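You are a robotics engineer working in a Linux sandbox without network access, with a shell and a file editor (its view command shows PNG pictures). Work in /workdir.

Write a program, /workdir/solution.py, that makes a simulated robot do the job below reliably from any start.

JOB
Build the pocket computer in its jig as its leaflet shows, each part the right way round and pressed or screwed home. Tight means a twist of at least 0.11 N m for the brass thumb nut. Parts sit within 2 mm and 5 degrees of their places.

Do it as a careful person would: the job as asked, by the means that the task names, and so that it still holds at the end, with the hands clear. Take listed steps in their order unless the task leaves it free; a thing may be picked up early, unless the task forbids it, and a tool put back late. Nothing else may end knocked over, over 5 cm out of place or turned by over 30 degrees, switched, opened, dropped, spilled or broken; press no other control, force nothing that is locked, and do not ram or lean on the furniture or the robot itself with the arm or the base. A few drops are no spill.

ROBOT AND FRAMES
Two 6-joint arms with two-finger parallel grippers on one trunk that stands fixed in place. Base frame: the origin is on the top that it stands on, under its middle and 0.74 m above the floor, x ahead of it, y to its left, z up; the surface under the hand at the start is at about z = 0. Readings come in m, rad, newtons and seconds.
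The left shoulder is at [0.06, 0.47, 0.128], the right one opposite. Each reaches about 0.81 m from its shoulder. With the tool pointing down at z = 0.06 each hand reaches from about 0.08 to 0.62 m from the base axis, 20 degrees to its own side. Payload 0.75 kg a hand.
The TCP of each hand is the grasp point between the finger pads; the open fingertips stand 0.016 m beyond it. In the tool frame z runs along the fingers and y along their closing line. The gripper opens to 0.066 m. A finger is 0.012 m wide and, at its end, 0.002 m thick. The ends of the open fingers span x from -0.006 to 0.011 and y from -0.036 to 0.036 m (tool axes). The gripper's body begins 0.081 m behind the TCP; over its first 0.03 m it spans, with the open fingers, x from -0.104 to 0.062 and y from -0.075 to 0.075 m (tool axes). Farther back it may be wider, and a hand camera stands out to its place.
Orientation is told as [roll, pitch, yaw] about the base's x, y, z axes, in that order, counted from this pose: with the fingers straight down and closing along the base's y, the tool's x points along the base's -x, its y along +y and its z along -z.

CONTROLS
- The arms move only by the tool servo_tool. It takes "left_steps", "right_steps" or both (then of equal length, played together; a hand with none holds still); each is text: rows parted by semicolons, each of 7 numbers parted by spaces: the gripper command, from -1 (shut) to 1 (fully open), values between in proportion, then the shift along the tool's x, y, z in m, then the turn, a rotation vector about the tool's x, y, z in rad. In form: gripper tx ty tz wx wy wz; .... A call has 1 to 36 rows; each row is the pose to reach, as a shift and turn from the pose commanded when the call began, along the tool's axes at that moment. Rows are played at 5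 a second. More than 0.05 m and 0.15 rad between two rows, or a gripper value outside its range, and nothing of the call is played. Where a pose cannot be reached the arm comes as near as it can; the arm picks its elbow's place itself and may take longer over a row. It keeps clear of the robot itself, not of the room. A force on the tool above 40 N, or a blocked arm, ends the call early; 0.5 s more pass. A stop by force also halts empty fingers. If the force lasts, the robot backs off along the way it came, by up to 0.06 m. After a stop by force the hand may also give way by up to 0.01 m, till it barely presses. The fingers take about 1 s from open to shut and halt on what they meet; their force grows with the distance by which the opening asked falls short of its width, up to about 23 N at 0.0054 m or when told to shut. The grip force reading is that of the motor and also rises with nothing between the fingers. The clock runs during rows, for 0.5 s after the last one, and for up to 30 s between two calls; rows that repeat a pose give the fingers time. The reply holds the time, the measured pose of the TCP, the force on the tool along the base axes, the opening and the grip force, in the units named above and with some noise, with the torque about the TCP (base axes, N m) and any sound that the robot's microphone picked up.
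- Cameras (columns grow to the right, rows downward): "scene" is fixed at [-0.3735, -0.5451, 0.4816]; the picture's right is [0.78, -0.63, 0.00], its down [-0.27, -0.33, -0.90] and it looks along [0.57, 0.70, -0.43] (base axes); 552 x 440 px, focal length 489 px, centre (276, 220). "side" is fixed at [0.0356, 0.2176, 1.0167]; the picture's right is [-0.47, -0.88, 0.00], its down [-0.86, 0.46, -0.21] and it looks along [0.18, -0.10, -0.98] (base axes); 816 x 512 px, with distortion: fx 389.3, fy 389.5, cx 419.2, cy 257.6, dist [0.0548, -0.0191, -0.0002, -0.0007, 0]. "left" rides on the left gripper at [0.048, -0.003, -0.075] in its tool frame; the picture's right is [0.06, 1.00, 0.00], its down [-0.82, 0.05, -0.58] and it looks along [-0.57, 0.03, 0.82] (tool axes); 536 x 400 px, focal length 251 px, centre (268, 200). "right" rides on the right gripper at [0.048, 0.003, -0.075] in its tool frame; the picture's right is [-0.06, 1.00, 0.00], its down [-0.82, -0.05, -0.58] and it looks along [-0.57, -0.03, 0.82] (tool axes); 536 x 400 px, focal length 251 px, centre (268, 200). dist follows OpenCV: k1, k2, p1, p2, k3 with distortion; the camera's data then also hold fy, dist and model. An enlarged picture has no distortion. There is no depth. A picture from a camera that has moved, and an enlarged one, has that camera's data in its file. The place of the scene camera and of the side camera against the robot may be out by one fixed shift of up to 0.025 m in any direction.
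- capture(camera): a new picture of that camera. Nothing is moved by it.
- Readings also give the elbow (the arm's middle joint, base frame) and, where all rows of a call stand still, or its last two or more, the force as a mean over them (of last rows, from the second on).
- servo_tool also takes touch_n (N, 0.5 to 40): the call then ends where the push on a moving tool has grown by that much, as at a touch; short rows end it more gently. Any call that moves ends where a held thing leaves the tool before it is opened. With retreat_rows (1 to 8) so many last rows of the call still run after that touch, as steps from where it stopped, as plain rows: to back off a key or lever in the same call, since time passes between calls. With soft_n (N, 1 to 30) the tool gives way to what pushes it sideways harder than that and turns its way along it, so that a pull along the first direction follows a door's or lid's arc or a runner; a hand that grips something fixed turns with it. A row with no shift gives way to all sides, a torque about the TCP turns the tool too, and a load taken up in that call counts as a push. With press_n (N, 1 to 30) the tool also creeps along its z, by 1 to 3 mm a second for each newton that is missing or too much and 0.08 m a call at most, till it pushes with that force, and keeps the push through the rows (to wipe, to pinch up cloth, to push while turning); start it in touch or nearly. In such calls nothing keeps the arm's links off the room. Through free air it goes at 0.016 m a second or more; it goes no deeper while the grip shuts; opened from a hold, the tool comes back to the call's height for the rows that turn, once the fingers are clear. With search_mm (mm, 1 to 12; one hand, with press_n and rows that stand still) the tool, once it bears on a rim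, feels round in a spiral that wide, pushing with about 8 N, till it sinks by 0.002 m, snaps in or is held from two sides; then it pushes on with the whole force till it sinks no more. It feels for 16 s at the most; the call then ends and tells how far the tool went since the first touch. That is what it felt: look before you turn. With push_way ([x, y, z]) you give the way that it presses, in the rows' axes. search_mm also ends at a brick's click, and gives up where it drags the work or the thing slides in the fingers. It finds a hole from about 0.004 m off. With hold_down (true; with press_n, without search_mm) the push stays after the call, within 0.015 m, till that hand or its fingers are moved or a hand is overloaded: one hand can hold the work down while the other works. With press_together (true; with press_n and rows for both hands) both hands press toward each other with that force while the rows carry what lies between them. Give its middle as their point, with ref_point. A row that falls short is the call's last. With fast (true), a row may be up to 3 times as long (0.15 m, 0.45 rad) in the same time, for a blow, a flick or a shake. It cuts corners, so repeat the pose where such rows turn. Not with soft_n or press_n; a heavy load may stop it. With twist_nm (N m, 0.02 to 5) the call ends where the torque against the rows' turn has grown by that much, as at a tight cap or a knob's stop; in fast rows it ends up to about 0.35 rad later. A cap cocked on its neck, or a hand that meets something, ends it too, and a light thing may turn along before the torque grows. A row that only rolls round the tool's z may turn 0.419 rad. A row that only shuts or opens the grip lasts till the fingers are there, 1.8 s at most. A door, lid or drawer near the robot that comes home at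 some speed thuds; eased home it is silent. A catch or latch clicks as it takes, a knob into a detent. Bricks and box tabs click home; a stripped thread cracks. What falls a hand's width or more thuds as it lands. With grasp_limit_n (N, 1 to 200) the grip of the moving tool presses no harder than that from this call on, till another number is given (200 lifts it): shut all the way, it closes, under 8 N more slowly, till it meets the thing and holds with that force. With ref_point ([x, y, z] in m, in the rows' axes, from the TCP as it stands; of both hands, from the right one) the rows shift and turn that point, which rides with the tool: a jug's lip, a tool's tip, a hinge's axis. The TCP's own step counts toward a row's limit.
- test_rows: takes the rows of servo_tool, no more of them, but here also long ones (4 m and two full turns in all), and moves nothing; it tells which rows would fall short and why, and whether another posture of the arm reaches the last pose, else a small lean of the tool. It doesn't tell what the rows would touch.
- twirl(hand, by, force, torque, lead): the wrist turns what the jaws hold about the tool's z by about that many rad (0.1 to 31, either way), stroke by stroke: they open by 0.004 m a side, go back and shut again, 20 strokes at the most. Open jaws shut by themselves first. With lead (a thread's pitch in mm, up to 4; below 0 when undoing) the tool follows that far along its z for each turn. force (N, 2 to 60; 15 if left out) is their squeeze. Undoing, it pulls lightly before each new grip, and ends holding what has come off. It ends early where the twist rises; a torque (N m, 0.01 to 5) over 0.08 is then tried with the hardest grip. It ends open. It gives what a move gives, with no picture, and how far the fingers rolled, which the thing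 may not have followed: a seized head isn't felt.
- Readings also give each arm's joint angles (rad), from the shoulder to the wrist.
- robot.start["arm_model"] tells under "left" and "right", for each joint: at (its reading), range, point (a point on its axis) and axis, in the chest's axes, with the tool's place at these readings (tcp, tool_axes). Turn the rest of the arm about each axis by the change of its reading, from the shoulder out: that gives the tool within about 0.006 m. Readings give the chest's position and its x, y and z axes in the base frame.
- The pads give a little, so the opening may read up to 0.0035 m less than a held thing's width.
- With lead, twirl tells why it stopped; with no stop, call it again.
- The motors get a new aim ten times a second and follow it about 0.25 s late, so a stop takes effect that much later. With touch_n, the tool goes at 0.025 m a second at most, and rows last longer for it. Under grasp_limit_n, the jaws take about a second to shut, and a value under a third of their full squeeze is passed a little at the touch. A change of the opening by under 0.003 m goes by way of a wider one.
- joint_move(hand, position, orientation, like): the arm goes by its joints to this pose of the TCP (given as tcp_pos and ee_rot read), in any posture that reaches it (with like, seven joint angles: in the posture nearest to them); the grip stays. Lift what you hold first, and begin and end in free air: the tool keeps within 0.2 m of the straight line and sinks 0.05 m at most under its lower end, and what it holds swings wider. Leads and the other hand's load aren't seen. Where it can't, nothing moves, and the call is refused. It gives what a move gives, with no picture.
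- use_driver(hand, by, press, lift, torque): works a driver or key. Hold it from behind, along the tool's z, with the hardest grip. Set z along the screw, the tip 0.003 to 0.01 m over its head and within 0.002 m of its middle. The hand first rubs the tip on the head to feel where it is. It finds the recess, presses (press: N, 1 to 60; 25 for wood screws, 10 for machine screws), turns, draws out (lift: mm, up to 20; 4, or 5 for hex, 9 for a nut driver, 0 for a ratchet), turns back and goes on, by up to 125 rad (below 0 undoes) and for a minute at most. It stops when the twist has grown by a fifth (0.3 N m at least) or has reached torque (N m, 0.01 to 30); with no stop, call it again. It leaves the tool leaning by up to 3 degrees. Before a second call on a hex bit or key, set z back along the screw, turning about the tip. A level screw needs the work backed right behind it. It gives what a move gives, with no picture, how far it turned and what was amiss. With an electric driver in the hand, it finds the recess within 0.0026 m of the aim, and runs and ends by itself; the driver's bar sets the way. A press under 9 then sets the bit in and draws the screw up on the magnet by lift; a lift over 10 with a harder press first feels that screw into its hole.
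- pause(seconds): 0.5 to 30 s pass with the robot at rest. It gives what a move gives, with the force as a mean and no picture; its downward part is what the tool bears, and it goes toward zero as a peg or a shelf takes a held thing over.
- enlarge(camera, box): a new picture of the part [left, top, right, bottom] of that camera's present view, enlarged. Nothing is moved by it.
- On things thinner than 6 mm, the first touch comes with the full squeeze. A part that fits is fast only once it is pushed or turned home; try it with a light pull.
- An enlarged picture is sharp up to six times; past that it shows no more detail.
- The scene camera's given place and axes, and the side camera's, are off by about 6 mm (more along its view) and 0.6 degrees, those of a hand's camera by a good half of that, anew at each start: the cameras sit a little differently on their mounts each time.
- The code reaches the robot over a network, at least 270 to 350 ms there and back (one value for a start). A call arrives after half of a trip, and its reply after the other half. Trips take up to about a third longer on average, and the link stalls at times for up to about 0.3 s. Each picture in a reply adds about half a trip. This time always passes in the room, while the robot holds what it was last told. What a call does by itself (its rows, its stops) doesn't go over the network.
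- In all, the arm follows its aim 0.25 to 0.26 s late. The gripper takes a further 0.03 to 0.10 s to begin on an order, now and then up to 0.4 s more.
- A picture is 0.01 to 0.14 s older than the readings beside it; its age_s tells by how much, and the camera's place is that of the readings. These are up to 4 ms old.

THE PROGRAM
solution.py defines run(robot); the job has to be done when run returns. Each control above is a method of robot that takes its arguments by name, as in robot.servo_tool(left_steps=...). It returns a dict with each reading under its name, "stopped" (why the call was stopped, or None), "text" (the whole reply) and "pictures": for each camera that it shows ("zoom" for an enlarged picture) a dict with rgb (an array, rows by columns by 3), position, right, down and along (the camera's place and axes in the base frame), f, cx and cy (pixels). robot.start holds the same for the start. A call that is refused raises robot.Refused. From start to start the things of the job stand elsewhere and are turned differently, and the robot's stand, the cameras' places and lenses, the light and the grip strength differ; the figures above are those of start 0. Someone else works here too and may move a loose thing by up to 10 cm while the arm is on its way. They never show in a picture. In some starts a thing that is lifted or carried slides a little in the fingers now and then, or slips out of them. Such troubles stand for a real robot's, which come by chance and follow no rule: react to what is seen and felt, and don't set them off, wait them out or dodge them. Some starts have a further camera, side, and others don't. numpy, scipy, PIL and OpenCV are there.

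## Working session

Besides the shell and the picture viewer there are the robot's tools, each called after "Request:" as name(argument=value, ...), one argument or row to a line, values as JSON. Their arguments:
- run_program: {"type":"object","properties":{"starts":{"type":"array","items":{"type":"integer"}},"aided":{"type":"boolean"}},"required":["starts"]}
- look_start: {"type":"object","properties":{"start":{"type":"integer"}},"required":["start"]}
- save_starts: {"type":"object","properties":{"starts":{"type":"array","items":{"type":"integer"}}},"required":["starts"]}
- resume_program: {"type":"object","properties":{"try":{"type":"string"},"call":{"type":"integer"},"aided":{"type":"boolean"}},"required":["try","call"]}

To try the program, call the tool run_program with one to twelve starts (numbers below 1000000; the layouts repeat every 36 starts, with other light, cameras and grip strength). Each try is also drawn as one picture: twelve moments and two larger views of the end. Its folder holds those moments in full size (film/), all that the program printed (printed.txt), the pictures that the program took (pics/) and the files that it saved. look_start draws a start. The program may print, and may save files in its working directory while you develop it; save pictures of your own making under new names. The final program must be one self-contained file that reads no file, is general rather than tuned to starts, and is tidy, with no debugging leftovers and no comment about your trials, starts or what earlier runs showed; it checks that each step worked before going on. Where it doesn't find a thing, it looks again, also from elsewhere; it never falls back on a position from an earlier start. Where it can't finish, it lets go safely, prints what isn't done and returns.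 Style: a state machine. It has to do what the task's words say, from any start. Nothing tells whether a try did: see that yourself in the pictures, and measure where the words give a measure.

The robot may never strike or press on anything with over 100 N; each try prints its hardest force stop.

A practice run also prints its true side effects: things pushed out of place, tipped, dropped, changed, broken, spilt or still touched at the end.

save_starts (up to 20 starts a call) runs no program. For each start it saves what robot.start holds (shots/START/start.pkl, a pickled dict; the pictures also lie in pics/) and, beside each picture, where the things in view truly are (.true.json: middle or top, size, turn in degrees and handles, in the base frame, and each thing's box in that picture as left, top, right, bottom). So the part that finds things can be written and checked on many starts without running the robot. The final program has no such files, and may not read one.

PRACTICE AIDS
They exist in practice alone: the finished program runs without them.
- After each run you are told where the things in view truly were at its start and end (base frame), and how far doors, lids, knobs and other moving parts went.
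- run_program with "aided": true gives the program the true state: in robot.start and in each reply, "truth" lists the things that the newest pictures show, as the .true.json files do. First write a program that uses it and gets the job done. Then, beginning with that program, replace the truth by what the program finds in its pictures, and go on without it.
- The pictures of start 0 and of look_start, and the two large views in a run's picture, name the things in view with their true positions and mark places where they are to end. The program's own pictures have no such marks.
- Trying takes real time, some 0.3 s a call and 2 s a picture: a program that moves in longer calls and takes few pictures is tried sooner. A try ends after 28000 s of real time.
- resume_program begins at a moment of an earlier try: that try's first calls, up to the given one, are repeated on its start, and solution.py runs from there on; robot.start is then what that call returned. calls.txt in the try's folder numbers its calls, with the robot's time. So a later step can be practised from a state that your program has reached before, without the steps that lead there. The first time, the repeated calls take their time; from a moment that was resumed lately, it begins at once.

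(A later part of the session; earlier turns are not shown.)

```bash
cd /workdir && cat dev/job.py dev/arm.py
```

```text
from enum import Enum, auto

from handling import *

# ---------------------------------------------------------------------------- the job

SETBACKS_ALLOWED = 7        # for each part


class State(Enum):
    CALIBRATE = auto()
    SURVEY = auto()
    NEXT_PART = auto()
    FIND = auto()
    PLAN = auto()
    TAKE = auto()
    RELAY = auto()
    INSERT = auto()
    SCREW = auto()
    PRESS = auto()
    INSPECT = auto()
    RECOVER = auto()
    GIVE_UP = auto()
    FINISH = auto()
    DONE = auto()


class Job(Handler):
    """The state machine. Each state is a method that gives the next state or raises a Setback."""

    def __init__(self, robot):
        super().__init__(robot)
        self.views, self.surveys, self.setbacks, self.trouble = [], 0, 0, None

    def run(self, state=State.CALIBRATE):
        while state is not State.DONE:
            note("STATE", state, self.part and self.part.name)
            try:
                state = getattr(self, "on_" + state.name.lower())()
            except Setback as setback:
                note("SETBACK", setback)
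                self.setbacks, self.trouble = self.setbacks + 1, self.trouble if state is State.GIVE_UP else setback
                if state is State.FINISH:
                    state = State.DONE
                elif state is State.GIVE_UP:
                    state = State.FINISH
                else:
                    state = State.RECOVER if self.setbacks <= SETBACKS_ALLOWED else State.GIVE_UP
        missing = [part.name for part in self.parts if part.built_in is None]
        print(f"Not done: {', '.join(missing)} ({self.trouble})." if missing else "All parts are built in.")
        for doubt in self.doubts:
            print(f"Not sure: {doubt}.")

    def on_calibrate(self):
        for arm in self.arms:
            self.arm = arm
            self.learn_arm(arm)
            self.views += self.survey(arm)
        self.find_leaflet(self.views)
        self.jig_surveyed = self.jig.place
        self.take_stock()
        return State.NEXT_PART

    def on_survey(self):
        self.surveys += 1
        self.views = [view for arm in self.arms for view in self.survey(arm, self.surveys)]
        self.take_stock()
        if self.part.place is None:
            raise Setback(f"the {self.part.name} was not found")
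        return State.PLAN

    def take_stock(self):
        """Finds all loose parts in the survey's pictures, the large ones first."""
        loose = [part for part in self.parts if part.built_in is None]
        for part in loose:
            part.place = None
        for part in sorted(loose, key=lambda part: -part.pattern.radius):
            self.discover(part, self.views)

    def on_next_part(self):
        self.part, self.setbacks = next((part for part in self.parts if part.built_in is None), None), 0
        if self.part is None:
            return State.FINISH
        for arm in self.arms:
            arm.catches = 0
        return State.SURVEY if self.part.place is None else State.PLAN

    def on_find(self):
        """Looks for the part round where it was last known, from two heights."""
        part, last = self.part, self.part.place
        if last is None:
            return State.SURVEY
        part.place = None
        arms = sorted(self.arms, key=lambda arm: norm(last[:2, 3] - arm.chain.points[0, :2]))
        for arm, distance, yaw in ((arms[0], 0.22, 0), (arms[0], 0.33, 0), (arms[1], 0.26, 60 * DEG)):
            self.arm = arm
            view = self.look_at(arm, last[:3, 3] * (1, 1, 0), distance, yaw)
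            if view is None:
                continue
            fallen_first = norm(last[:2, 3] - self.jig.place[:2, 3]) < 0.12
            searches = [lambda: self.discover(part, [view]), lambda: self.discover_fallen(part, view, last)]
            if any(search() for search in (searches[::-1] if fallen_first else searches)):
                return State.PLAN
        part.not_at.append(last[:2, 3])
        return State.SURVEY

    def on_plan(self):
        self.jig.place = self.jig_surveyed
        self.move = self.plan(self.part, self.views)
        if self.move.relay:
            self.arm = self.move.arm
            view = self.look_at(self.arm, self.move.target[:3, 3], 0.3)
            self.move = self.plan(self.part, self.views if view is None else [view])
        self.arm = self.move.arm
        note("plan", self.arm.hand, self.move.hold.tilt, self.move.cost, self.move.relay, self.move.source[:3, 3] / MM, self.move.target[:3, 3] / MM)
        if not self.move.relay:
            self.rehearse()
            if self.on_stud(self.part):
                return State.SCREW
        return State.TAKE

    def on_take(self):
        self.approach()
        self.grip()
        return State.RELAY if self.move.relay else State.INSERT

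    def on_relay(self):
        self.set_down(self.move.target)
        self.setbacks += 0.5
        return State.PLAN if self.setbacks <= SETBACKS_ALLOWED else State.GIVE_UP

    def on_insert(self):
        self.insert()
        self.let_go()
        return State.PLAN if self.part.fastening == THREAD else State.PRESS

    def on_screw(self):
        self.screw()
        return State.PRESS

    def on_press(self):
        """Presses on the part if its catch has not shut, and on the parts in reach if one was heard to open."""
        part = self.part
        if part.fastening == SNAP and not self.arm.clicked and not self.press_home(part):
            raise Setback(f"the catch of the {part.name} does not shut")
        placed = [other for other in self.built() + [part] if other.presses]
        suspects = sorted((other for other in placed if not any(lid.covers(other) for lid in placed)),
                          key=lambda other: (norm(other.seat[:2, 3] - part.seat[:2, 3]), other.seat[2, 3]))
        for suspect in suspects + suspects[:1]:
            if self.open_catches() > 0:
                self.press_home(suspect)
        if self.open_catches() > 0:
            self.doubts.append(f"a catch was heard to open while the {part.name} went in, and not to shut again")
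        return State.INSPECT

    def on_inspect(self):
        self.inspect()
        return State.NEXT_PART

    def on_recover(self):
        if isinstance(self.trouble, Blocked) and self.move is not None:
            self.move.hold.cost += 2
        self.empty_hand()
        if self.jig_surveyed is None:
            return State.CALIBRATE
        self.jig.place = self.jig_surveyed
        return State.FIND

    def empty_hand(self):
        """Puts down what the hand still holds, and takes the hand out of the work."""
        arm = self.arm
        arm.order(arm.robot.pause, seconds=0.5)
        if self.in_hand is not None and self.holding() and not arm.clicked and not self.entered(self.held_place()):
            spots = self.free_spots(self.part, self.views, arm, arm)
            spot = next((spot for _, spot in spots if self.take_cost(arm, self.part, self.move.hold, spot) < 1), None)
            if spot is not None:
                self.set_down(spot)
                return
            self.lower(arm.tool() @ flat_pose(0, 0, arm.tip()[2]))
        if self.in_hand is not None:
            self.part.place, self.in_hand = self.held_place(), None
        arm.set_opening(arm.opening + 0.007)
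        self.withdraw()

    def on_give_up(self):
        self.empty_hand()
        return State.FINISH

    def on_finish(self):
        for arm in self.arms:
            if arm.tool()[1, 3] * arm.side < 0.34:
                self.park(arm)
        return State.DONE


def run(robot):
    Job(robot).run()
from models import *
from vision import *

def note(*words): pass  # dev

# ---------------------------------------------------------------------------- arms

JOINTS = [0, 1, 3, 4, 5, 6]
ELBOW = 2               # its angle is small when the arm is stretched, and the hand is then unsteady
OPEN = 0.066
FINGERTIP = np.array([3.7, 0.0, 16.0]) * MM
STIFFNESS = np.array([43, 265, 227, 10, 37, 10.4])      # of the joints, in N m per rad


class Setback(Exception):
    """A step did not go as planned."""


class Blocked(Setback):
    """An arm could not get where it was sent."""


def nearest_rotation(matrix):
    left, _, right = np.linalg.svd(matrix)
    return left @ right


def camera_pose(picture):
    return pose(nearest_rotation(np.c_[picture["right"], picture["down"], picture["along"]]), picture["position"])


def reported_pose(reply, hand):
    rotation = Rotation.from_euler("xyz", reply[hand + "_ee_rot"]).as_matrix()
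    return pose(rotation @ TOOL_DOWN, reply[hand + "_tcp_pos"])


class Chain:
    """The kinematics of one arm, as its motors tell them."""

    def __init__(self, model, chest):
        self.rest, self.limits = np.array(model["at"])[JOINTS], np.array(model["range"])[JOINTS]
        self.points = np.array(model["point"])[JOINTS] + chest
        self.axes = np.array(model["axis"])[JOINTS]
        self.axes /= norm(self.axes, axis=1, keepdims=True)
        self.tool = pose(nearest_rotation(np.transpose(model["tool_axes"])), np.array(model["tcp"]) + chest)

    def forward(self, angles):
        """The tool's pose, and a point and the axis of each joint."""
        rotation, shift, points, axes = np.eye(3), np.zeros(3), [], []
        for point, axis, change in zip(self.points, self.axes, angles - self.rest):
            points.append(rotation @ point + shift)
            axes.append(rotation @ axis)
            rotation = rotation @ turn(axis * change)
            shift = points[-1] - rotation @ point
        return pose(rotation, shift) @ self.tool, np.array(points), np.array(axes)

    def solve(self, target, seed=None):
        """The joint angles for a pose, with the elbow up; None if it is out of reach."""
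        if seed is None:
            wrist = apply(target @ inv(self.tool), self.points[4]) - self.points[0]
            wrist_at_rest = self.points[4] - self.points[0]
            swing = wrap(math.atan2(wrist[1], wrist[0]) - math.atan2(wrist_at_rest[1], wrist_at_rest[0]))
            roll = wrap(yaw_of(target) - yaw_of(self.tool) - swing)
            seed = self.rest + np.r_[swing * np.sign(self.axes[0, 2]), 0, 0, 0, 0, roll * np.sign(self.axes[5, 2])]
        angles = np.array(seed, float)
        for _ in range(20):
            tool, points, axes = self.forward(angles)
            miss = np.r_[target[:3, 3] - tool[:3, 3], turn_vector(target[:3, :3] @ tool[:3, :3].T)]
            if abs(miss).max() < 1e-6:
                return np.r_[angles[:5], wrap(angles[5])]
            jacobian = np.c_[np.cross(axes, tool[:3, 3] - points), axes].T
            change = np.linalg.solve(jacobian.T @ jacobian + 1e-7 * np.eye(6), jacobian.T @ miss)
            angles += change * min(1.0, 0.5 / abs(change).max())
        return None


class Arm:
    """One arm with its camera. Poses are true ones in the base frame; postures are joint readings."""

    def __init__(self, robot, hand):
        self.robot, self.hand, self.side = robot, hand, 1 if hand == "left" else -1
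        start = robot.start
        self.chain = Chain(start["arm_model"][hand], np.round(start["chest position"], 3))
        self.given_mount = inv(reported_pose(start, hand)) @ camera_pose(start["pictures"][hand])
        self.errors = np.zeros(15)      # of the joints' zeros (6), the camera's mount (6) and the arm's foot (3)
        self.slack = np.array([[0, 0, 0, 0, 0, 0], [3.5, 11.5, 9, 2.5, 2, 5]]).T * 1e-3     # bias and friction
        self.slack_covariance = np.array([np.diag([0.3 * band, 0.2 * band]) ** 2 for band in self.slack[:, 1]])
        self.grip, self.command = 1.0, None
        self.clicked, self.catches = False, 0       # whether a catch was heard to shut; how many more shut than opened
        self.clockwise = np.sign(self.chain.axes[5] @ self.chain.tool[:3, 2])
        self.read(start)

    # -- where things are

    def tool(self, posture=None):
        posture = self.posture if posture is None else posture
        return pose(None, self.errors[12:]) @ self.chain.forward(posture + self.errors[:6])[0]

    def tip(self):
        return apply(self.tool(), FINGERTIP)

    def mount(self):
        return step_pose(self.errors[6:12]) @ self.given_mount

    def solve(self, target):
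        """The posture that puts the tool at a pose; None if there is no comfortable one."""
        posture = self.reach(target)
        if posture is None:
            return None
        low = np.maximum(self.chain.limits[:, 0] + 0.06, (-np.inf, -np.inf, 0.55, -1.2, 0.3, -np.inf))
        high = np.minimum(self.chain.limits[:, 1] - 0.06, (np.inf, np.inf, np.inf, 1.2, np.inf, np.inf))
        return posture if (posture > low).all() and (posture < high).all() else None

    def reach(self, target):
        """The posture that puts the tool at a pose, comfortable or not; None if there is none."""
        angles = self.chain.solve(pose(None, -self.errors[12:]) @ target)
        return None if angles is None else angles - self.errors[:6]

    def read(self, reply):
        self.reply = reply  # dev
        self.listen(reply)
        self.opening, self.twist = reply[self.hand + "_grip_width"], reply[self.hand + "_moment"][2]
        self.locate(reported_pose(reply, self.hand), np.array(reply[self.hand + "_joint angles"])[JOINTS])

    def listen(self, reply):
        sounds = str(reply.get("heard"))
        self.clicked |= "snap" in sounds
        self.catches += sounds.count("snap") - sounds.count("pop")
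        note("HEARD", sounds) if "heard" in reply else None  # dev

    def locate(self, reported, near):
        posture = self.chain.solve(reported, near)
        self.posture = near if posture is None else posture

    def look(self):
        reply = self.robot.capture(camera=self.hand)
        self.listen(reply)
        picture = reply["pictures"][self.hand]
        self.locate(camera_pose(picture) @ inv(self.given_mount), self.posture)
        view = View(picture, table_colour(picture["rgb"]))
        view.posture, view.place = self.posture, self.tool() @ self.mount()
        view.fingers = (finger_shape(self.opening), inv(self.mount()))
        return view

    def enlarge(self, view, points):
        """Adds to a picture a close-up of points that are given in the tool's frame."""
        pixels = view.project(apply(inv(self.mount()), points))
        size = view.size * np.clip((np.ptp(pixels, axis=0) / view.size).max(), 1 / 6, 1)
        corner = np.clip((pixels.min(0) + pixels.max(0) - size) / 2, 0, view.size - size)
        reply = self.robot.enlarge(camera=self.hand, box=np.r_[corner, corner + size].astype(int).tolist())
        self.listen(reply)
        view.close_ups.append(View(reply["pictures"]["zoom"], view.white))

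    # -- moving

    def bias(self, posture):
        """What the command must be ahead of the posture for the joints to rest there."""
        _, points, axes = self.chain.forward(posture)
        elbow, wrist = (points[[2, 4]] - points[1]) @ np.cross(axes[1], UP)
        return self.slack[:, 0] - np.array([0, 0.030 * (wrist + elbow), 0.032 * (wrist - elbow), 0, 0, 0])

    def order(self, control, **arguments):
        """Calls one of the robot's controls, which must run to its end."""
        try:
            reply = control(**arguments)
        except self.robot.Refused as refusal:
            self.command = None
            raise Blocked(f"a move of the {self.hand} arm was refused: {refusal}") from refusal
        self.read(reply)
        if reply["stopped"] or "out of reach" in reply["text"]:
            self.command = None
            reason = reply["stopped"] or f"the {self.hand} arm fell short of a pose"
            raise (Setback if "left the tool" in reason else Blocked)(reason)

    def commanded(self):
        """The pose that the arm is told to hold; where that is unknown, it is given a new one in free air."""
        if self.command is None:
            if self.tip()[2] < 0.1:
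                with contextlib.suppress(Blocked):
                    self.send([np.r_[UP @ self.tool()[:3, :3] * height, 0, 0, 0] for height in (0.008, 0.016, 0.016)])
            target = self.chain.forward(self.posture + self.bias(self.posture))[0]
            self.order(self.robot.joint_move, hand=self.hand, position=target[:3, 3].tolist(),
                       orientation=Rotation.from_matrix(target[:3, :3] @ TOOL_DOWN).as_euler("xyz").tolist(),
                       like=np.insert(self.posture, 2, 0).tolist())
            self.command = target
        return self.command

    def send(self, steps, **options):
        """Plays rows that are given from the present command on."""
        rows = ";".join(" ".join(f"{value:.6f}" for value in (self.grip, *step)) for step in steps)
        self.order(self.robot.servo_tool, **{self.hand + "_steps": rows}, **options)
        if self.command is not None:
            self.command = self.command @ step_pose(steps[-1])

    def play(self, commands):
        """Plays commands that are given as joint angles, with rows in between where they lie far apart."""
        poses = [self.commanded()]
        for command in commands:
            way = pose_step(inv(poses[-1]) @ self.chain.forward(command)[0])
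            count = 1 + int(max(norm(way[:3]) / 0.048, norm(way[3:]) / 0.145))
            poses += [poses[-1] @ step_pose(way * (k + 1) / count) for k in range(count)]
        for first in range(1, len(poses), 36):
            back = inv(self.command)
            self.send([pose_step(back @ each) for each in poses[first:first + 36]])

    def ask_opening(self, width):
        self.grip = float(np.clip(2 * width / OPEN - 1, -1, 1))

    def set_opening(self, width, **options):
        self.ask_opening(width)
        self.send(np.zeros((2, 6)), **options)

    def squeeze(self, force):
        self.set_opening(0, grasp_limit_n=force)

    def glide(self, waypoints, pace=1.0):
        """Moves through postures, leading each joint by its friction, and leaves the joints free of strain."""
        self.commanded()
        corners = [self.posture] + list(waypoints)
        path = np.vstack([np.linspace(a, b, 8, endpoint=False) for a, b in zip(corners, corners[1:])] + corners[-1:])
        tools = [self.chain.forward(posture)[0] for posture in path]
        steps = np.array([pose_step(inv(a) @ b) for a, b in zip(tools, tools[1:])])
        effort = np.r_[0, np.cumsum(np.maximum(norm(steps[:, :3], axis=1) / 0.04, norm(steps[:, 3:], axis=1) / 0.13))]
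        speeds = [1.0]
        while sum(speeds) * pace < effort[-1]:
            count = len(speeds) + 1
            speeds = [min(1.0, 0.4 * (k + 1), 0.2 * 2.0 ** min(count - 1 - k, 3)) for k in range(count)]
        marks = np.r_[0, np.cumsum(speeds)] / sum(speeds) * effort[-1]
        postures = np.array([np.interp(marks, effort, column) for column in path.T]).T
        commands, lean = [], np.zeros(6)
        for before, posture in zip(postures, postures[1:]):
            lean = np.where(abs(posture - before) > 1e-5, np.sign(posture - before), lean)
            commands.append(posture + self.bias(posture) + lean * self.slack[:, 1])
        self.play(commands + [commands[-1]] * 2 + [postures[-1] + self.bias(postures[-1])])
        self.learn(postures[-1] - self.posture, lean, abs(postures[-1] - postures[0]))

    def push(self, posture, force):
        """Bears down with a force from a posture. Where the work gives way, the shoulder alone follows it."""
        tool, points, axes = self.chain.forward(posture + self.errors[:6])
        torque = -force * np.cross(axes, apply(tool, FINGERTIP) - points)[:, 2]
        lean = np.sign(posture - self.posture) * (abs(posture - self.posture) > 1e-3)
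        lean[1] = np.sign(force)
        self.play([posture + self.bias(posture) + lean * self.slack[:, 1] + torque / STIFFNESS] * 3)

    def relax(self):
        self.push(self.posture, 0)

    def roll(self, angle, step=0.35, **options):
        """Turns the wrist alone, to an angle that counts clockwise from the middle of its range."""
        change = angle - self.clockwise * self.chain.solve(self.commanded(), self.posture)[5]
        count = 1 + int(abs(change) / step)
        self.send([(0, 0, 0, 0, 0, change * min(row / count, 1)) for row in range(1, count + 3)], **options)

    def learn(self, shortfall, lean, travel):
        """Updates each moved joint's bias and friction from how far it fell short."""
        for joint in np.flatnonzero(lean):
            covariance, band = self.slack_covariance[joint], self.slack[joint, 1]
            covariance += np.diag([(0.04 + min(travel[joint], 0.25)) * band, 0.02 * band]) ** 2
            effect = np.array([1.0, lean[joint]])
            noise = (2.5e-3 + min(0.02 * travel[joint], 3e-3)) ** 2
            gain = covariance @ effect / (effect @ covariance @ effect + noise)
            self.slack[joint] += gain * np.clip(shortfall[joint], -0.01, 0.01)
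            self.slack[joint, 1] = max(self.slack[joint, 1], 1e-3)
            covariance -= np.outer(gain, effect @ covariance)

    def trim(self, target, tilt=0.6 * DEG):
        """A posture that brings the fingertips to a pose, sparing waist and elbow if a slight tilt will do."""
        tool, points, axes = self.chain.forward(self.posture + self.errors[:6])
        tip = apply(tool, FINGERTIP)
        miss = np.r_[apply(target, FINGERTIP) - tip - self.errors[12:], turn_vector(target[:3, :3] @ tool[:3, :3].T)]
        jacobian = np.c_[np.cross(axes, tip - points), axes].T
        weight = np.array([1, 1, 1, 0.01, 0.01, 0.05])
        for free in ([1, 3, 4, 5], [0, 1, 3, 4, 5], [1, 2, 3, 4, 5], [0, 1, 2, 3, 4, 5]):
            change = np.zeros(6)
            change[free] = np.linalg.lstsq(jacobian[:, free] * weight[:, None], miss * weight, rcond=None)[0]
            if norm((miss - jacobian @ change)[3:5]) < tilt:
                break
        return self.posture + change * (abs(change) * norm(jacobian[:3], axis=0) + 0.06 * abs(change) > 0.08 * MM)
```

```bash
cd /workdir && cat dev/models.py | sed -n 1,125p; cat dev/seeing.py
```

```text
from solids import *

# ---------------------------------------------------------------------------- the kit
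# Shapes are in mm with z = 0 at their foot. Seen as on the leaflet, x points right and y away.

SIDES = (-1, 1)
QUADRANTS = ((1, 1), (-1, 1), (-1, -1), (1, -1))
STUDS = (-62, 48)


def jig_shape():
    solids = [box(0, 0, 176, 154, 0, 5, "jig", 5)]
    for a in SIDES:
        solids += [box(99 * a, 0, 22, 24, 0, 3.8, "jig"), disc(100 * a, 0, 8.6, 3.8, 6.4, "metal", plain=True)]
    for a, b in QUADRANTS:
        solids += [box(78.6 * a, 59.6 * b, 6, 22, 5, 7.9, "jig"), box(67.6 * a, 67.6 * b, 16, 6, 5, 7.9, "jig")]
    return Shape(solids)


def rack_shape():
    """The cell rack, in the jig's frame."""
    solids = [box(0, 130, 150, 34, 0, 4, "jig", 3), box(0, 130, 196, 24, 0, 3.8, "jig")]
    solids += [box(x * a, 130 + 10 * b, 4, 2, 4, 8, "jig") for x in (22, 58) for a, b in QUADRANTS]
    return Shape(solids + [disc(87 * a, 130, 8.6, 3.8, 6.4, "metal") for a in SIDES])


def shell_shape():
    """The back shell as it lies in the jig."""
    solids = [box(0, 0, 150, 128, 5, 8.9, "green", 2.5), box(0, -33, 116, 25, 8.9, 10.9, "black")]
    solids += [box(x, -33, 11.2, 14.4, 10.9, 11, "red") for x in (-8.5, 47.5)]
    for a in SIDES:
        solids += [disc(50 * a, 48, 8, 8.9, 12.9, "green"), disc(50 * a, 12, 8, 8.9, 12.9, "green"),
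                   disc(50 * a, 48, 3.6, 12.9, 20, "jig", plain=True)]
    for a, b in QUADRANTS:
        solids += [box(x * a, -33 + 11.15 * b, 5.8, 2.8, 10.9, 20.3, "black") for x in (10, 46)]
    for x in (-56, 0, 56):
        solids += [box(x, -33, 5, 13, 10.9, 23, "black", plain=True), box(x, -33, 1.9, 12.3, 23, 26.1, "metal")]
    for x in STUDS:
        solids += [disc(x, 0, 6, 8.9, 25, "green", plain=True), disc(x, 0, 5.1, 25, 39, "metal"),
                   Solid([(x + a, b, 39) for a, b in circle(5.1)], [(x + a, b, 41) for a, b in circle(3.1)], "metal")]
    return Shape(solids)


def board_shape():
    solids = [box(0, 0, 112, 50, 0, 2, "blue", 2), box(0, -22.5, 24, 5, 2, 9.1, "cream"),
              box(-53, -3, 4.1, 24.1, 2, 2.1, "orange")]
    for x, length in ((-28, 13.7), (0, 15.6), (28, 13.7)):
        solids += [box(x, 20.7, length, 9, 8.8, 9.1, "metal"), box(x, 20.7, length, 9, 2, 8.8, "grille", plain=True)]
    for a in SIDES:
        solids += [box(-28, -3 + 8.33 * a, 40.7, 2.05, 2, 4.7, "cream"), disc(50 * a, 18, 7.4, 2, 2.05, "brass"),
                   box(-28 + 19.33 * a, -3, 2.05, 14.6, 2, 4.7, "cream")]
    outer, inner = circle(21.2)[::2] + (30, -3), circle(17)[::2] + (30, -3)
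    return Shape(solids + [prism([outer[k - 1], outer[k], inner[k], inner[k - 1]], 2, 5.5, "black") for k in range(16)])


def processor_shape():
    return Shape([box(0, 0, 44, 30, 3, 4.8, "pcb", 1.5), box(0, 0, 36, 14, 0, 3, "black", plain=True),
                  box(0, 0, 24, 24, 4.8, 7, "pcb", plain=True), box(0, 0, 23.3, 23.3, 7, 7.8, "metal"),
                  box(-20, 0, 4.2, 24.1, 4.8, 4.9, "orange")])


def sink_shape():
    return Shape([box(0, 0, 28, 28, 0, 4, "copper")]
                 + [box(6.25 * a, 6.25 * b, 3, 3, 4, 10, "copper") for a in range(-2, 3) for b in range(-2, 3)])


def speaker_shape():
    return Shape([disc(0, 0, 28, 5, 12, "black"), disc(0, 0, 24, 12, 12.02, "grille"), disc(0, 0, 16, 0, 5, "black")])


def cell_shape():
    return Shape([rod(-24.5, 15.2, 9, 18, "purple"), rod(15.2, 24, 9, 18, "red")])


def frame_shape():
    solids = [box(0, 0, 140.4, 16, 17.5, 23, "black"), box(68, 0, 12, 12.2, 23, 23.1, "orange")]
    for a in SIDES:
        solids += [box(0, 61.6 * a, 150, 4.8, 0, 23, "black"), box(72.6 * a, 0, 4.8, 118.4, 0, 23, "black")]
    return Shape(solids + [disc(x, 0, 5.9, 23, 23.05, "glass") for x in STUDS])


def nut_shape():
    return Shape([disc(0, 0, 14.9, 2, 11, "brass"), disc(0, 0, 10, 0, 2, "brass", plain=True),
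                  disc(0, 0, 5.65, 11, 11.02, "bore")])


def screen_shape():
    return Shape([box(0, 0, 149.5, 55.4, 4, 11, "green", 2.5), box(0, 0, 138, 44, 0, 4, "black", plain=True),
                  box(0, 2, 123.3, 41.8, 11, 11.8, "glass"), box(57.2, -23.6, 10.5, 3.4, 11, 11.1, "orange")])


def keyboard_shape():
    solids = [box(0, 0, 149.5, 55.4, 4, 10.9, "green", 2.5), box(0, 0, 138, 44, 0, 4, "black", plain=True)]
    for row in range(4):
        for column in range(12):
            if (row, column) != (0, 6):
                extra = 11 * ((row, column) == (0, 5))
                x, y = (column - 5.5) * 11 + extra / 2, (row - 1.5) * 11.5
                rings = [[(x + a * (size + extra) / 2, y + b * size / 2, z) for a, b in QUADRANTS]
                         for size, z in ((9, 10.9), (8.07, 13))]
                solids.append(Solid(*rings, "orange" if (row, column) == (3, 0) else "cream"))
    return Shape(solids)


def leaflet_shape():
    """The leaning leaflet; its foot runs along x."""
    return Shape([Solid(*[[(210 * a, y + 2 * b + 2, z) for a, b in QUADRANTS] for y, z in ((0, 0), (153, 265))],
                        "paper")])


def finger_shape(opening):
    """Both fingers in the tool's frame."""
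    solids = []
    for side in SIDES:
        def section(x0, x1, y0, y1, z):
            return [(x, side * (opening / MM / 2 + y), z) for x, y in ((x0, y0), (x1, y0), (x1, y1), (x0, y1))]
        middle = section(-11.1, 14.0, 2.6, 14.6, -12)
        solids += [Solid(section(-1.3, 8.7, -0.1, 1.65, 16), middle, "finger"),
                   Solid(middle, section(-28, 23, 7, 37, -60), "finger", plain=True),
                   Solid(section(0, 27, 5, 36, -36), section(-20, 30, 7, 40, -70), "finger", plain=True)]
    return Shape(solids)
from parts import *

# ---------------------------------------------------------------------------- keeping track of the parts

WORK_AREA = np.array([(-0.12, -0.52), (0.64, 0.52)])
LEAFLET_SLOPE = np.array([0, 0.5, 0.866])


def ruling(views, places):
    """How clearly the leaflet's thin lines and the dark pictures between them show, for each of its possible places."""
    rows = [(x, 0, 0) + LEAFLET_SLOPE * h for h in (6, 93, 180, 267) for x in np.linspace(-190, 190, 20)]
    columns = [(x, 0, 0) + LEAFLET_SLOPE * h for x in np.linspace(-201, 201, 5) for h in np.linspace(15, 260, 16)]
    lines = np.array(rows + columns) * MM
    across = np.array([LEAFLET_SLOPE] * len(rows) + [(1, 0, 0)] * len(columns)) * 4 * MM
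    pictures = np.array([(x + dx, 0, 0) + LEAFLET_SLOPE * (h + dh) for x in (-151, -50, 50, 151) for h in (42, 129, 216)
                         for dx in (-15, 0, 15) for dh in (-8, 8)]) * MM
    total = np.zeros(len(places))
    for view in views:
        grey = np.log(cv2.GaussianBlur(view.image[..., 0], (0, 0), 0.7).clip(1) + 10)
        grey[cv2.resize(hidden_pixels(view, [view.fingers]), view.size) > 0] = 0
        grey[[0, -1]], grey[:, [0, -1]] = 0, 0
        seen = inv(view.place) @ places
        rotations, shifts = seen[:, :3, :3].transpose(0, 2, 1), seen[:, None, :3, 3]
        left, line, right, picture = (sample(grey, view.project(points @ rotations + shifts))[..., 0]
                                      for points in (lines - across, lines, lines + across, pictures))
        darker, lighter = np.minimum(left, right), np.maximum(left, right)
        total += ((np.clip(darker - line, 0, 0.04) - np.clip(line - lighter, 0, 0.04)) * (darker > 4.9)).sum(1) / 0.04
        total += (np.clip((5.0 - picture) / 0.15, -1, 1) * (picture > 2.5)).sum(1)
    return total


def merged(parts, frame=np.eye(4)):
    """The solids of built-in parts, in a frame that is given in the jig's."""
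    return [solid.moved(inv(frame) @ part.built_in, not part.landmark) for part in parts for solid in part.shape.solids]


class Lookout(Bench):
    """Finds the parts and follows them from picture to picture."""

    def __init__(self, robot):
        super().__init__(robot)
        self.shell, *self.parts = kit()
        self.plate, self.rack = jig_shape(), rack_shape()
        self.rebuild()

    def built(self):
        return [part for part in [self.shell] + self.parts if part.built_in is not None]

    def rebuild(self):
        self.assembly = Shape(self.plate.solids + merged(self.built()))

    def bodies(self, without=None):
        """The shapes and places of all that is known to lie on the bench."""
        bodies = [(self.assembly, self.jig.place), (self.rack, self.jig.place)]
        bodies += [(part.shape, part.place) for part in self.parts if part.place is not None and part is not without]
        return bodies + [(self.leaflet.shape, self.leaflet.place)] * (self.leaflet.place is not None)

    def scenery(self, view, without=None):
        return [(shape, inv(view.place) @ place) for shape, place in self.bodies(without)] + [view.fingers]

    def find_leaflet(self, views):
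        """Searches the space behind the jig for the leaflet, ever closer round the best places so far."""
        random = np.random.default_rng(0)
        trials = random.uniform((-0.2, 0.16, -12 * DEG), (0.2, 0.3, 12 * DEG), (8000, 3))
        for width in (1.0, 0.7, 0.4, 0.2, 0.1):
            places = np.array([self.jig.place @ flat_pose(x, y, 0, yaw) for x, y, yaw in trials])
            scores = ruling(views, places)
            best = trials[np.argsort(-scores)[:int(60 * width)]]
            trials = random.choice(best, 1500) + random.normal(size=(1500, 3)) * (8 * MM, 6 * MM, 2 * DEG) * width
        self.leaflet.score = scores.max()  # dev
        if scores.max() > 100:
            self.leaflet.place = places[scores.argmax()]

    # -- loose parts

    def rate(self, view, part, found, others):
        """Gives a fit its score for the part being there, from 0 to 1."""
        like, shown = likeness(view, part.shape, found.place, others)
        found.facing = facing(view, part.shape, found.place, others)
        found.like, found.shown = like, shown  # dev
        found.score = (math.sqrt(found.support * like) * min(1.0, shown / 0.25, found.count / 10)
                       * np.interp(found.facing, (-1, 0, 1), (0.6, 0.9, 1)))
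        return found

    def examine(self, view, part, place, doubt):
        """Fits a part near a place. Rows of like features are also tried one feature further on."""
        others, doubt = self.scenery(view, part), part.narrowed(doubt)
        views, prior = [view] + view.close_ups, inv(view.place) @ place
        fits = [fit(views, part.shape, prior, doubt, others)]
        if view.close_ups:
            fits.append(refine(views, part.shape, prior, prior, doubt, others))
        if part.repeat and doubt[0, 0] > (0.2 * part.repeat) ** 2:
            starts = [fits[0].place @ flat_pose(side * part.repeat, 0) for side in SIDES]
            fits += [refine([view], part.shape, start, start, doubt, others) for start in starts]
        return max((self.rate(view, part, found, others) for found in fits), key=lambda found: found.score)

    def resting_level(self, part):
        """The height of the flat surface on which a loose part lies; None if it lies across things."""
        from_above = inv(upright(*part.place[:2, 3], 5))
        points = apply(from_above @ part.place, 0.6 * part.shape.corners)
        depth = cast([(shape, from_above @ place) for shape, place in self.bodies(part)], points / points[:, 2:])[0]
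        levels = 5 - np.minimum(depth, 5)
        flat = np.ptp(levels) < 0.5 * MM and abs(levels[0] - part.place[2, 3]) < 0.006
        return levels[0] if flat else None

    def adopt(self, view, part, found):
        part.place, part.doubt = view.place @ found.place, 4 * found.covariance + spread(0.05, 0.01)

    def adopt_best(self, part, guesses, doubt):
        """Tries guesses [(view, place)] both ways round. False if the part is at none of them."""
        results = [(self.examine(view, part, place @ flat_pose(0, 0, 0, flip), doubt), view)
                   for view, place in guesses for flip in ((0, math.pi) if part.period > math.pi else (0,))]
        found, view = max(results, key=lambda result: result[0].score, default=(None, None))
        if found is None:
            return False
        note("discover", part.name, found, (view.place @ found.place)[:3, 3] / MM, view, part)
        if found.score > 0.6:
            self.adopt(view, part, found)
        return found.score > 0.6

    def discover(self, part, views):
        """Searches pictures for a part that lies on the bench."""
        candidates = []
        for view in views:
            hidden = hidden_pixels(view, [body for body in self.scenery(view, part) if body[0] is not self.rack])
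            middle = view.place[:2, 3] + 0.12 * view.place[:2, 2]
            low, high = np.maximum(middle - 0.3, WORK_AREA[0]), np.minimum(middle + 0.3, WORK_AREA[1])
            if (low < high).all():
                candidates += [(score, view, place) for score, place in part.pattern.matches(view, hidden, low, high, 2)]
        taken = [other.place[:2, 3] for other in self.parts if other is not part and other.place is not None]
        candidates = [c for c in candidates if all(norm(c[2][:2, 3] - spot) > 0.014 for spot in taken + part.not_at[-1:])]
        return self.adopt_best(part, [c[1:] for c in sorted(candidates, key=lambda c: -c[0])[:5]], part.play)

    def discover_fallen(self, part, view, last):
        """Searches a picture for a part that may lie askew on other things, near the pose where it was lost."""
        hidden, (x, y, z) = hidden_pixels(view, [view.fingers]), last[:3, 3]
        levels = np.arange(0.002, min(z + 0.008, 0.05), 0.008)
        matches = [match for level in levels
                   for match in part.pattern.matches(view, hidden, last[:2, 3] - 0.08, last[:2, 3] + 0.08, 2, level)]
        places = [flat_pose(x, y, level, yaw_of(last)) for level in levels]
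        places += [place for _, place in sorted(matches, key=lambda match: -match[0])[:8]]
        twins = [self.jig.place @ other.built_in for other in self.built() if other.name == part.name]
        twins += [other.place for other in self.parts if other.name == part.name and other.place is not None]
        places = [place for place in places if all(norm(place[:2, 3] - twin[:2, 3]) > 0.014 for twin in twins)]
        return self.adopt_best(part, [(view, place) for place in places], spread(4, (9, 9, 6)))

    # -- the assembly

    def sight_assembly(self, view, expected, shift_mm, turn_deg, load=()):
        """Where a picture shows the jig with all that is built in; None if it does not."""
        prior = inv(view.place) @ expected
        others = [view.fingers] + [(shape, inv(view.place) @ place) for shape, place in load]
        found = fit([view], self.assembly, prior, camera_doubt(prior, shift_mm, turn_deg), others)
        note("jig", found, offset(expected, view.place @ found.place), view, (self.assembly, found.place, others))
        return view.place @ found.place if found.support > 0.55 else None

    def sight_base(self, view, jig, base):
        """Follows the little that a built-in part, with all that rests on it, has shifted in the jig."""
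        riders = [part for part in self.built() if part.rests_on(base)]
        rest = Shape(self.plate.solids + merged([part for part in self.built() if part not in riders]))
        shape, seen = Shape(merged(riders, base.built_in)), inv(view.place) @ jig
        prior = seen @ base.built_in
        found = fit([view], shape, prior, spread((0.6, 0.6, 0.01), (0.01, 0.01, 0.4)), [view.fingers, (rest, seen)])
        note("base", base.name, found, offset(prior, found.place), view, (shape, found.place, [view.fingers, (rest, seen)]))
        if found.support > 0.6:
            change = inv(seen) @ found.place @ inv(base.built_in)
            for part in riders:
                part.built_in = change @ part.built_in
            self.rebuild()
```

```bash
cd /workdir && grep -n "nut" runs/021_start25/out.txt | head -30; cat show.sh
```

```text
11:#51 discover brass thumb nut [0.94 s1.00 n14 l0.88 v1.00 f1.0] [ 419.94 -105.7     0.12]  o010
12:#51 discover brass thumb nut [0.86 s0.86 n14 l0.86 v1.00 f1.0] [ 123.81 -171.3    -0.  ]  o011
344:#305 STATE State.PLAN brass thumb nut 
348:#308 STATE State.TAKE brass thumb nut 
349:#310 follow brass thumb nut [0.92 s0.87 n38 l0.97 v1.00 f1.0] [ 0.45  0.95 -0.03 -0.02 -0.08  0.  ]  o149
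350:#312 follow brass thumb nut [0.86 s0.75 n55 l0.98 v1.00 f1.0] [ 0.21 -0.06  0.01 -0.08 -0.09  0.  ]  o150
354:#317 follow brass thumb nut [0.74 s0.56 n64 l0.97 v1.00 f1.0] [-1.18  0.24 -0.08  0.    0.04 -0.  ]  o151
357:#320 gripped brass thumb nut [0.87 s0.78 n414 l0.98 v1.00 f1.0] [ 0.41 -0.45 -0.85 -0.06  0.45  0.  ]  o152
358:#320 STATE State.INSERT brass thumb nut 
359:#323 held brass thumb nut [0.85 s0.76 n405 l0.96 v1.00 f1.0] [0.85 s0.76 n405 l0.96 v1.00 f1.0] [ 0.3  -0.03 -0.4  -0.1  -0.29 -0.  ]  o153
360:#326 held brass thumb nut [0.79 s0.65 n407 l0.97 v1.00 f1.0] [0.79 s0.65 n406 l0.97 v1.00 f1.0] [ 0.1  -0.01  0.04 -0.07 -0.11 -0.  ]  o154
363:#326 truth [('humb nut', [0.244, 0.061, 0.069], [0.063, 0.075], -129.0, 0), ('humb nut', [0.123, -0.167, 0.006], [0.0, 0.011], 174.0, 0)] 
364:#329 held brass thumb nut [0.83 s0.71 n405 l0.97 v1.00 f1.0] [0.83 s0.72 n406 l0.97 v1.00 f1.0] [ 0.15 -0.01  0.   -0.09 -0.3  -0.  ]  o156
367:#329 truth [('humb nut', [0.244, 0.062, 0.054], [0.048, 0.06], -129.0, 1), ('humb nut', [0.123, -0.167, 0.006], [0.0, 0.011], 174.0, 0)] 
368:#332 held brass thumb nut [0.84 s0.73 n402 l0.97 v1.00 f1.0] [0.84 s0.73 n402 l0.97 v1.00 f1.0] [ 0.16 -0.01 -0.01 -0.07 -0.33  0.  ]  o158
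371:#332 truth [('humb nut', [0.244, 0.062, 0.049], [0.044, 0.055], -129.0, 1), ('humb nut', [0.123, -0.167, 0.006], [0.0, 0.011], 174.0, 0)] 
372:#335 held brass thumb nut [0.84 s0.74 n403 l0.97 v1.00 f1.0] [0.85 s0.74 n404 l0.97 v1.00 f1.0] [ 0.15 -0.01 -0.   -0.05 -0.31  0.  ]  o160
375:#335 truth [('humb nut', [0.245, 0.062, 0.049], [0.043, 0.054], -129.0, 1), ('humb nut', [0.123, -0.167, 0.006], [0.0, 0.011], 174.0, 0)] 
380:#341 held brass thumb nut [0.83 s0.72 n407 l0.96 v1.00 f1.0] [0.83 s0.73 n408 l0.96 v1.00 f1.0] [-0.01 -0.    0.08  0.02  0.5  -0.  ]  o162
383:#341 truth [('humb nut', [0.245, 0.062, 0.042], [0.037, 0.048], -129.0, 0), ('humb nut', [0.123, -0.167, 0.006], [0.0, 0.011], 174.0, 0)] 
384:#345 STATE State.PLAN brass thumb nut 
388:#348 STATE State.SCREW brass thumb nut 
451:#437 STATE State.PRESS brass thumb nut 
452:#437 STATE State.INSPECT brass thumb nut 
454:#438 INSPECT brass thumb nut [0.94 s0.98 n46 l0.91 v1.00 f1.0] [0.2  0.28 0.35 0.   0.05 0.  ] 0  o179
455:#438 truth [('humb nut', [0.245, 0.062, 0.037], [0.032, 0.043], -160.0, 0), ('humb nut', [0.123, -0.167, 0.006], [0.0, 0.011], 174.0, 0)] 
456:#438 STATE State.NEXT_PART brass thumb nut 
457:#438 STATE State.PLAN brass thumb nut 
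461:#441 STATE State.TAKE brass thumb nut 
462:#443 follow brass thumb nut [0.84 s0.74 n38 l0.96 v1.00 f1.0] [ 1.09  1.75 -0.03 -0.01 -0.04 -0.  ]  o182
#!/bin/bash
# show.sh run pattern
cat /workdir/runs/$1/out.txt | tr -s ' ' | sed -E 's/(left|right) joints allow a turn[^]]*\]( \/ )?//; s/\| None \|//' | grep -E "$2" | cut -c1-${3:-220}
```

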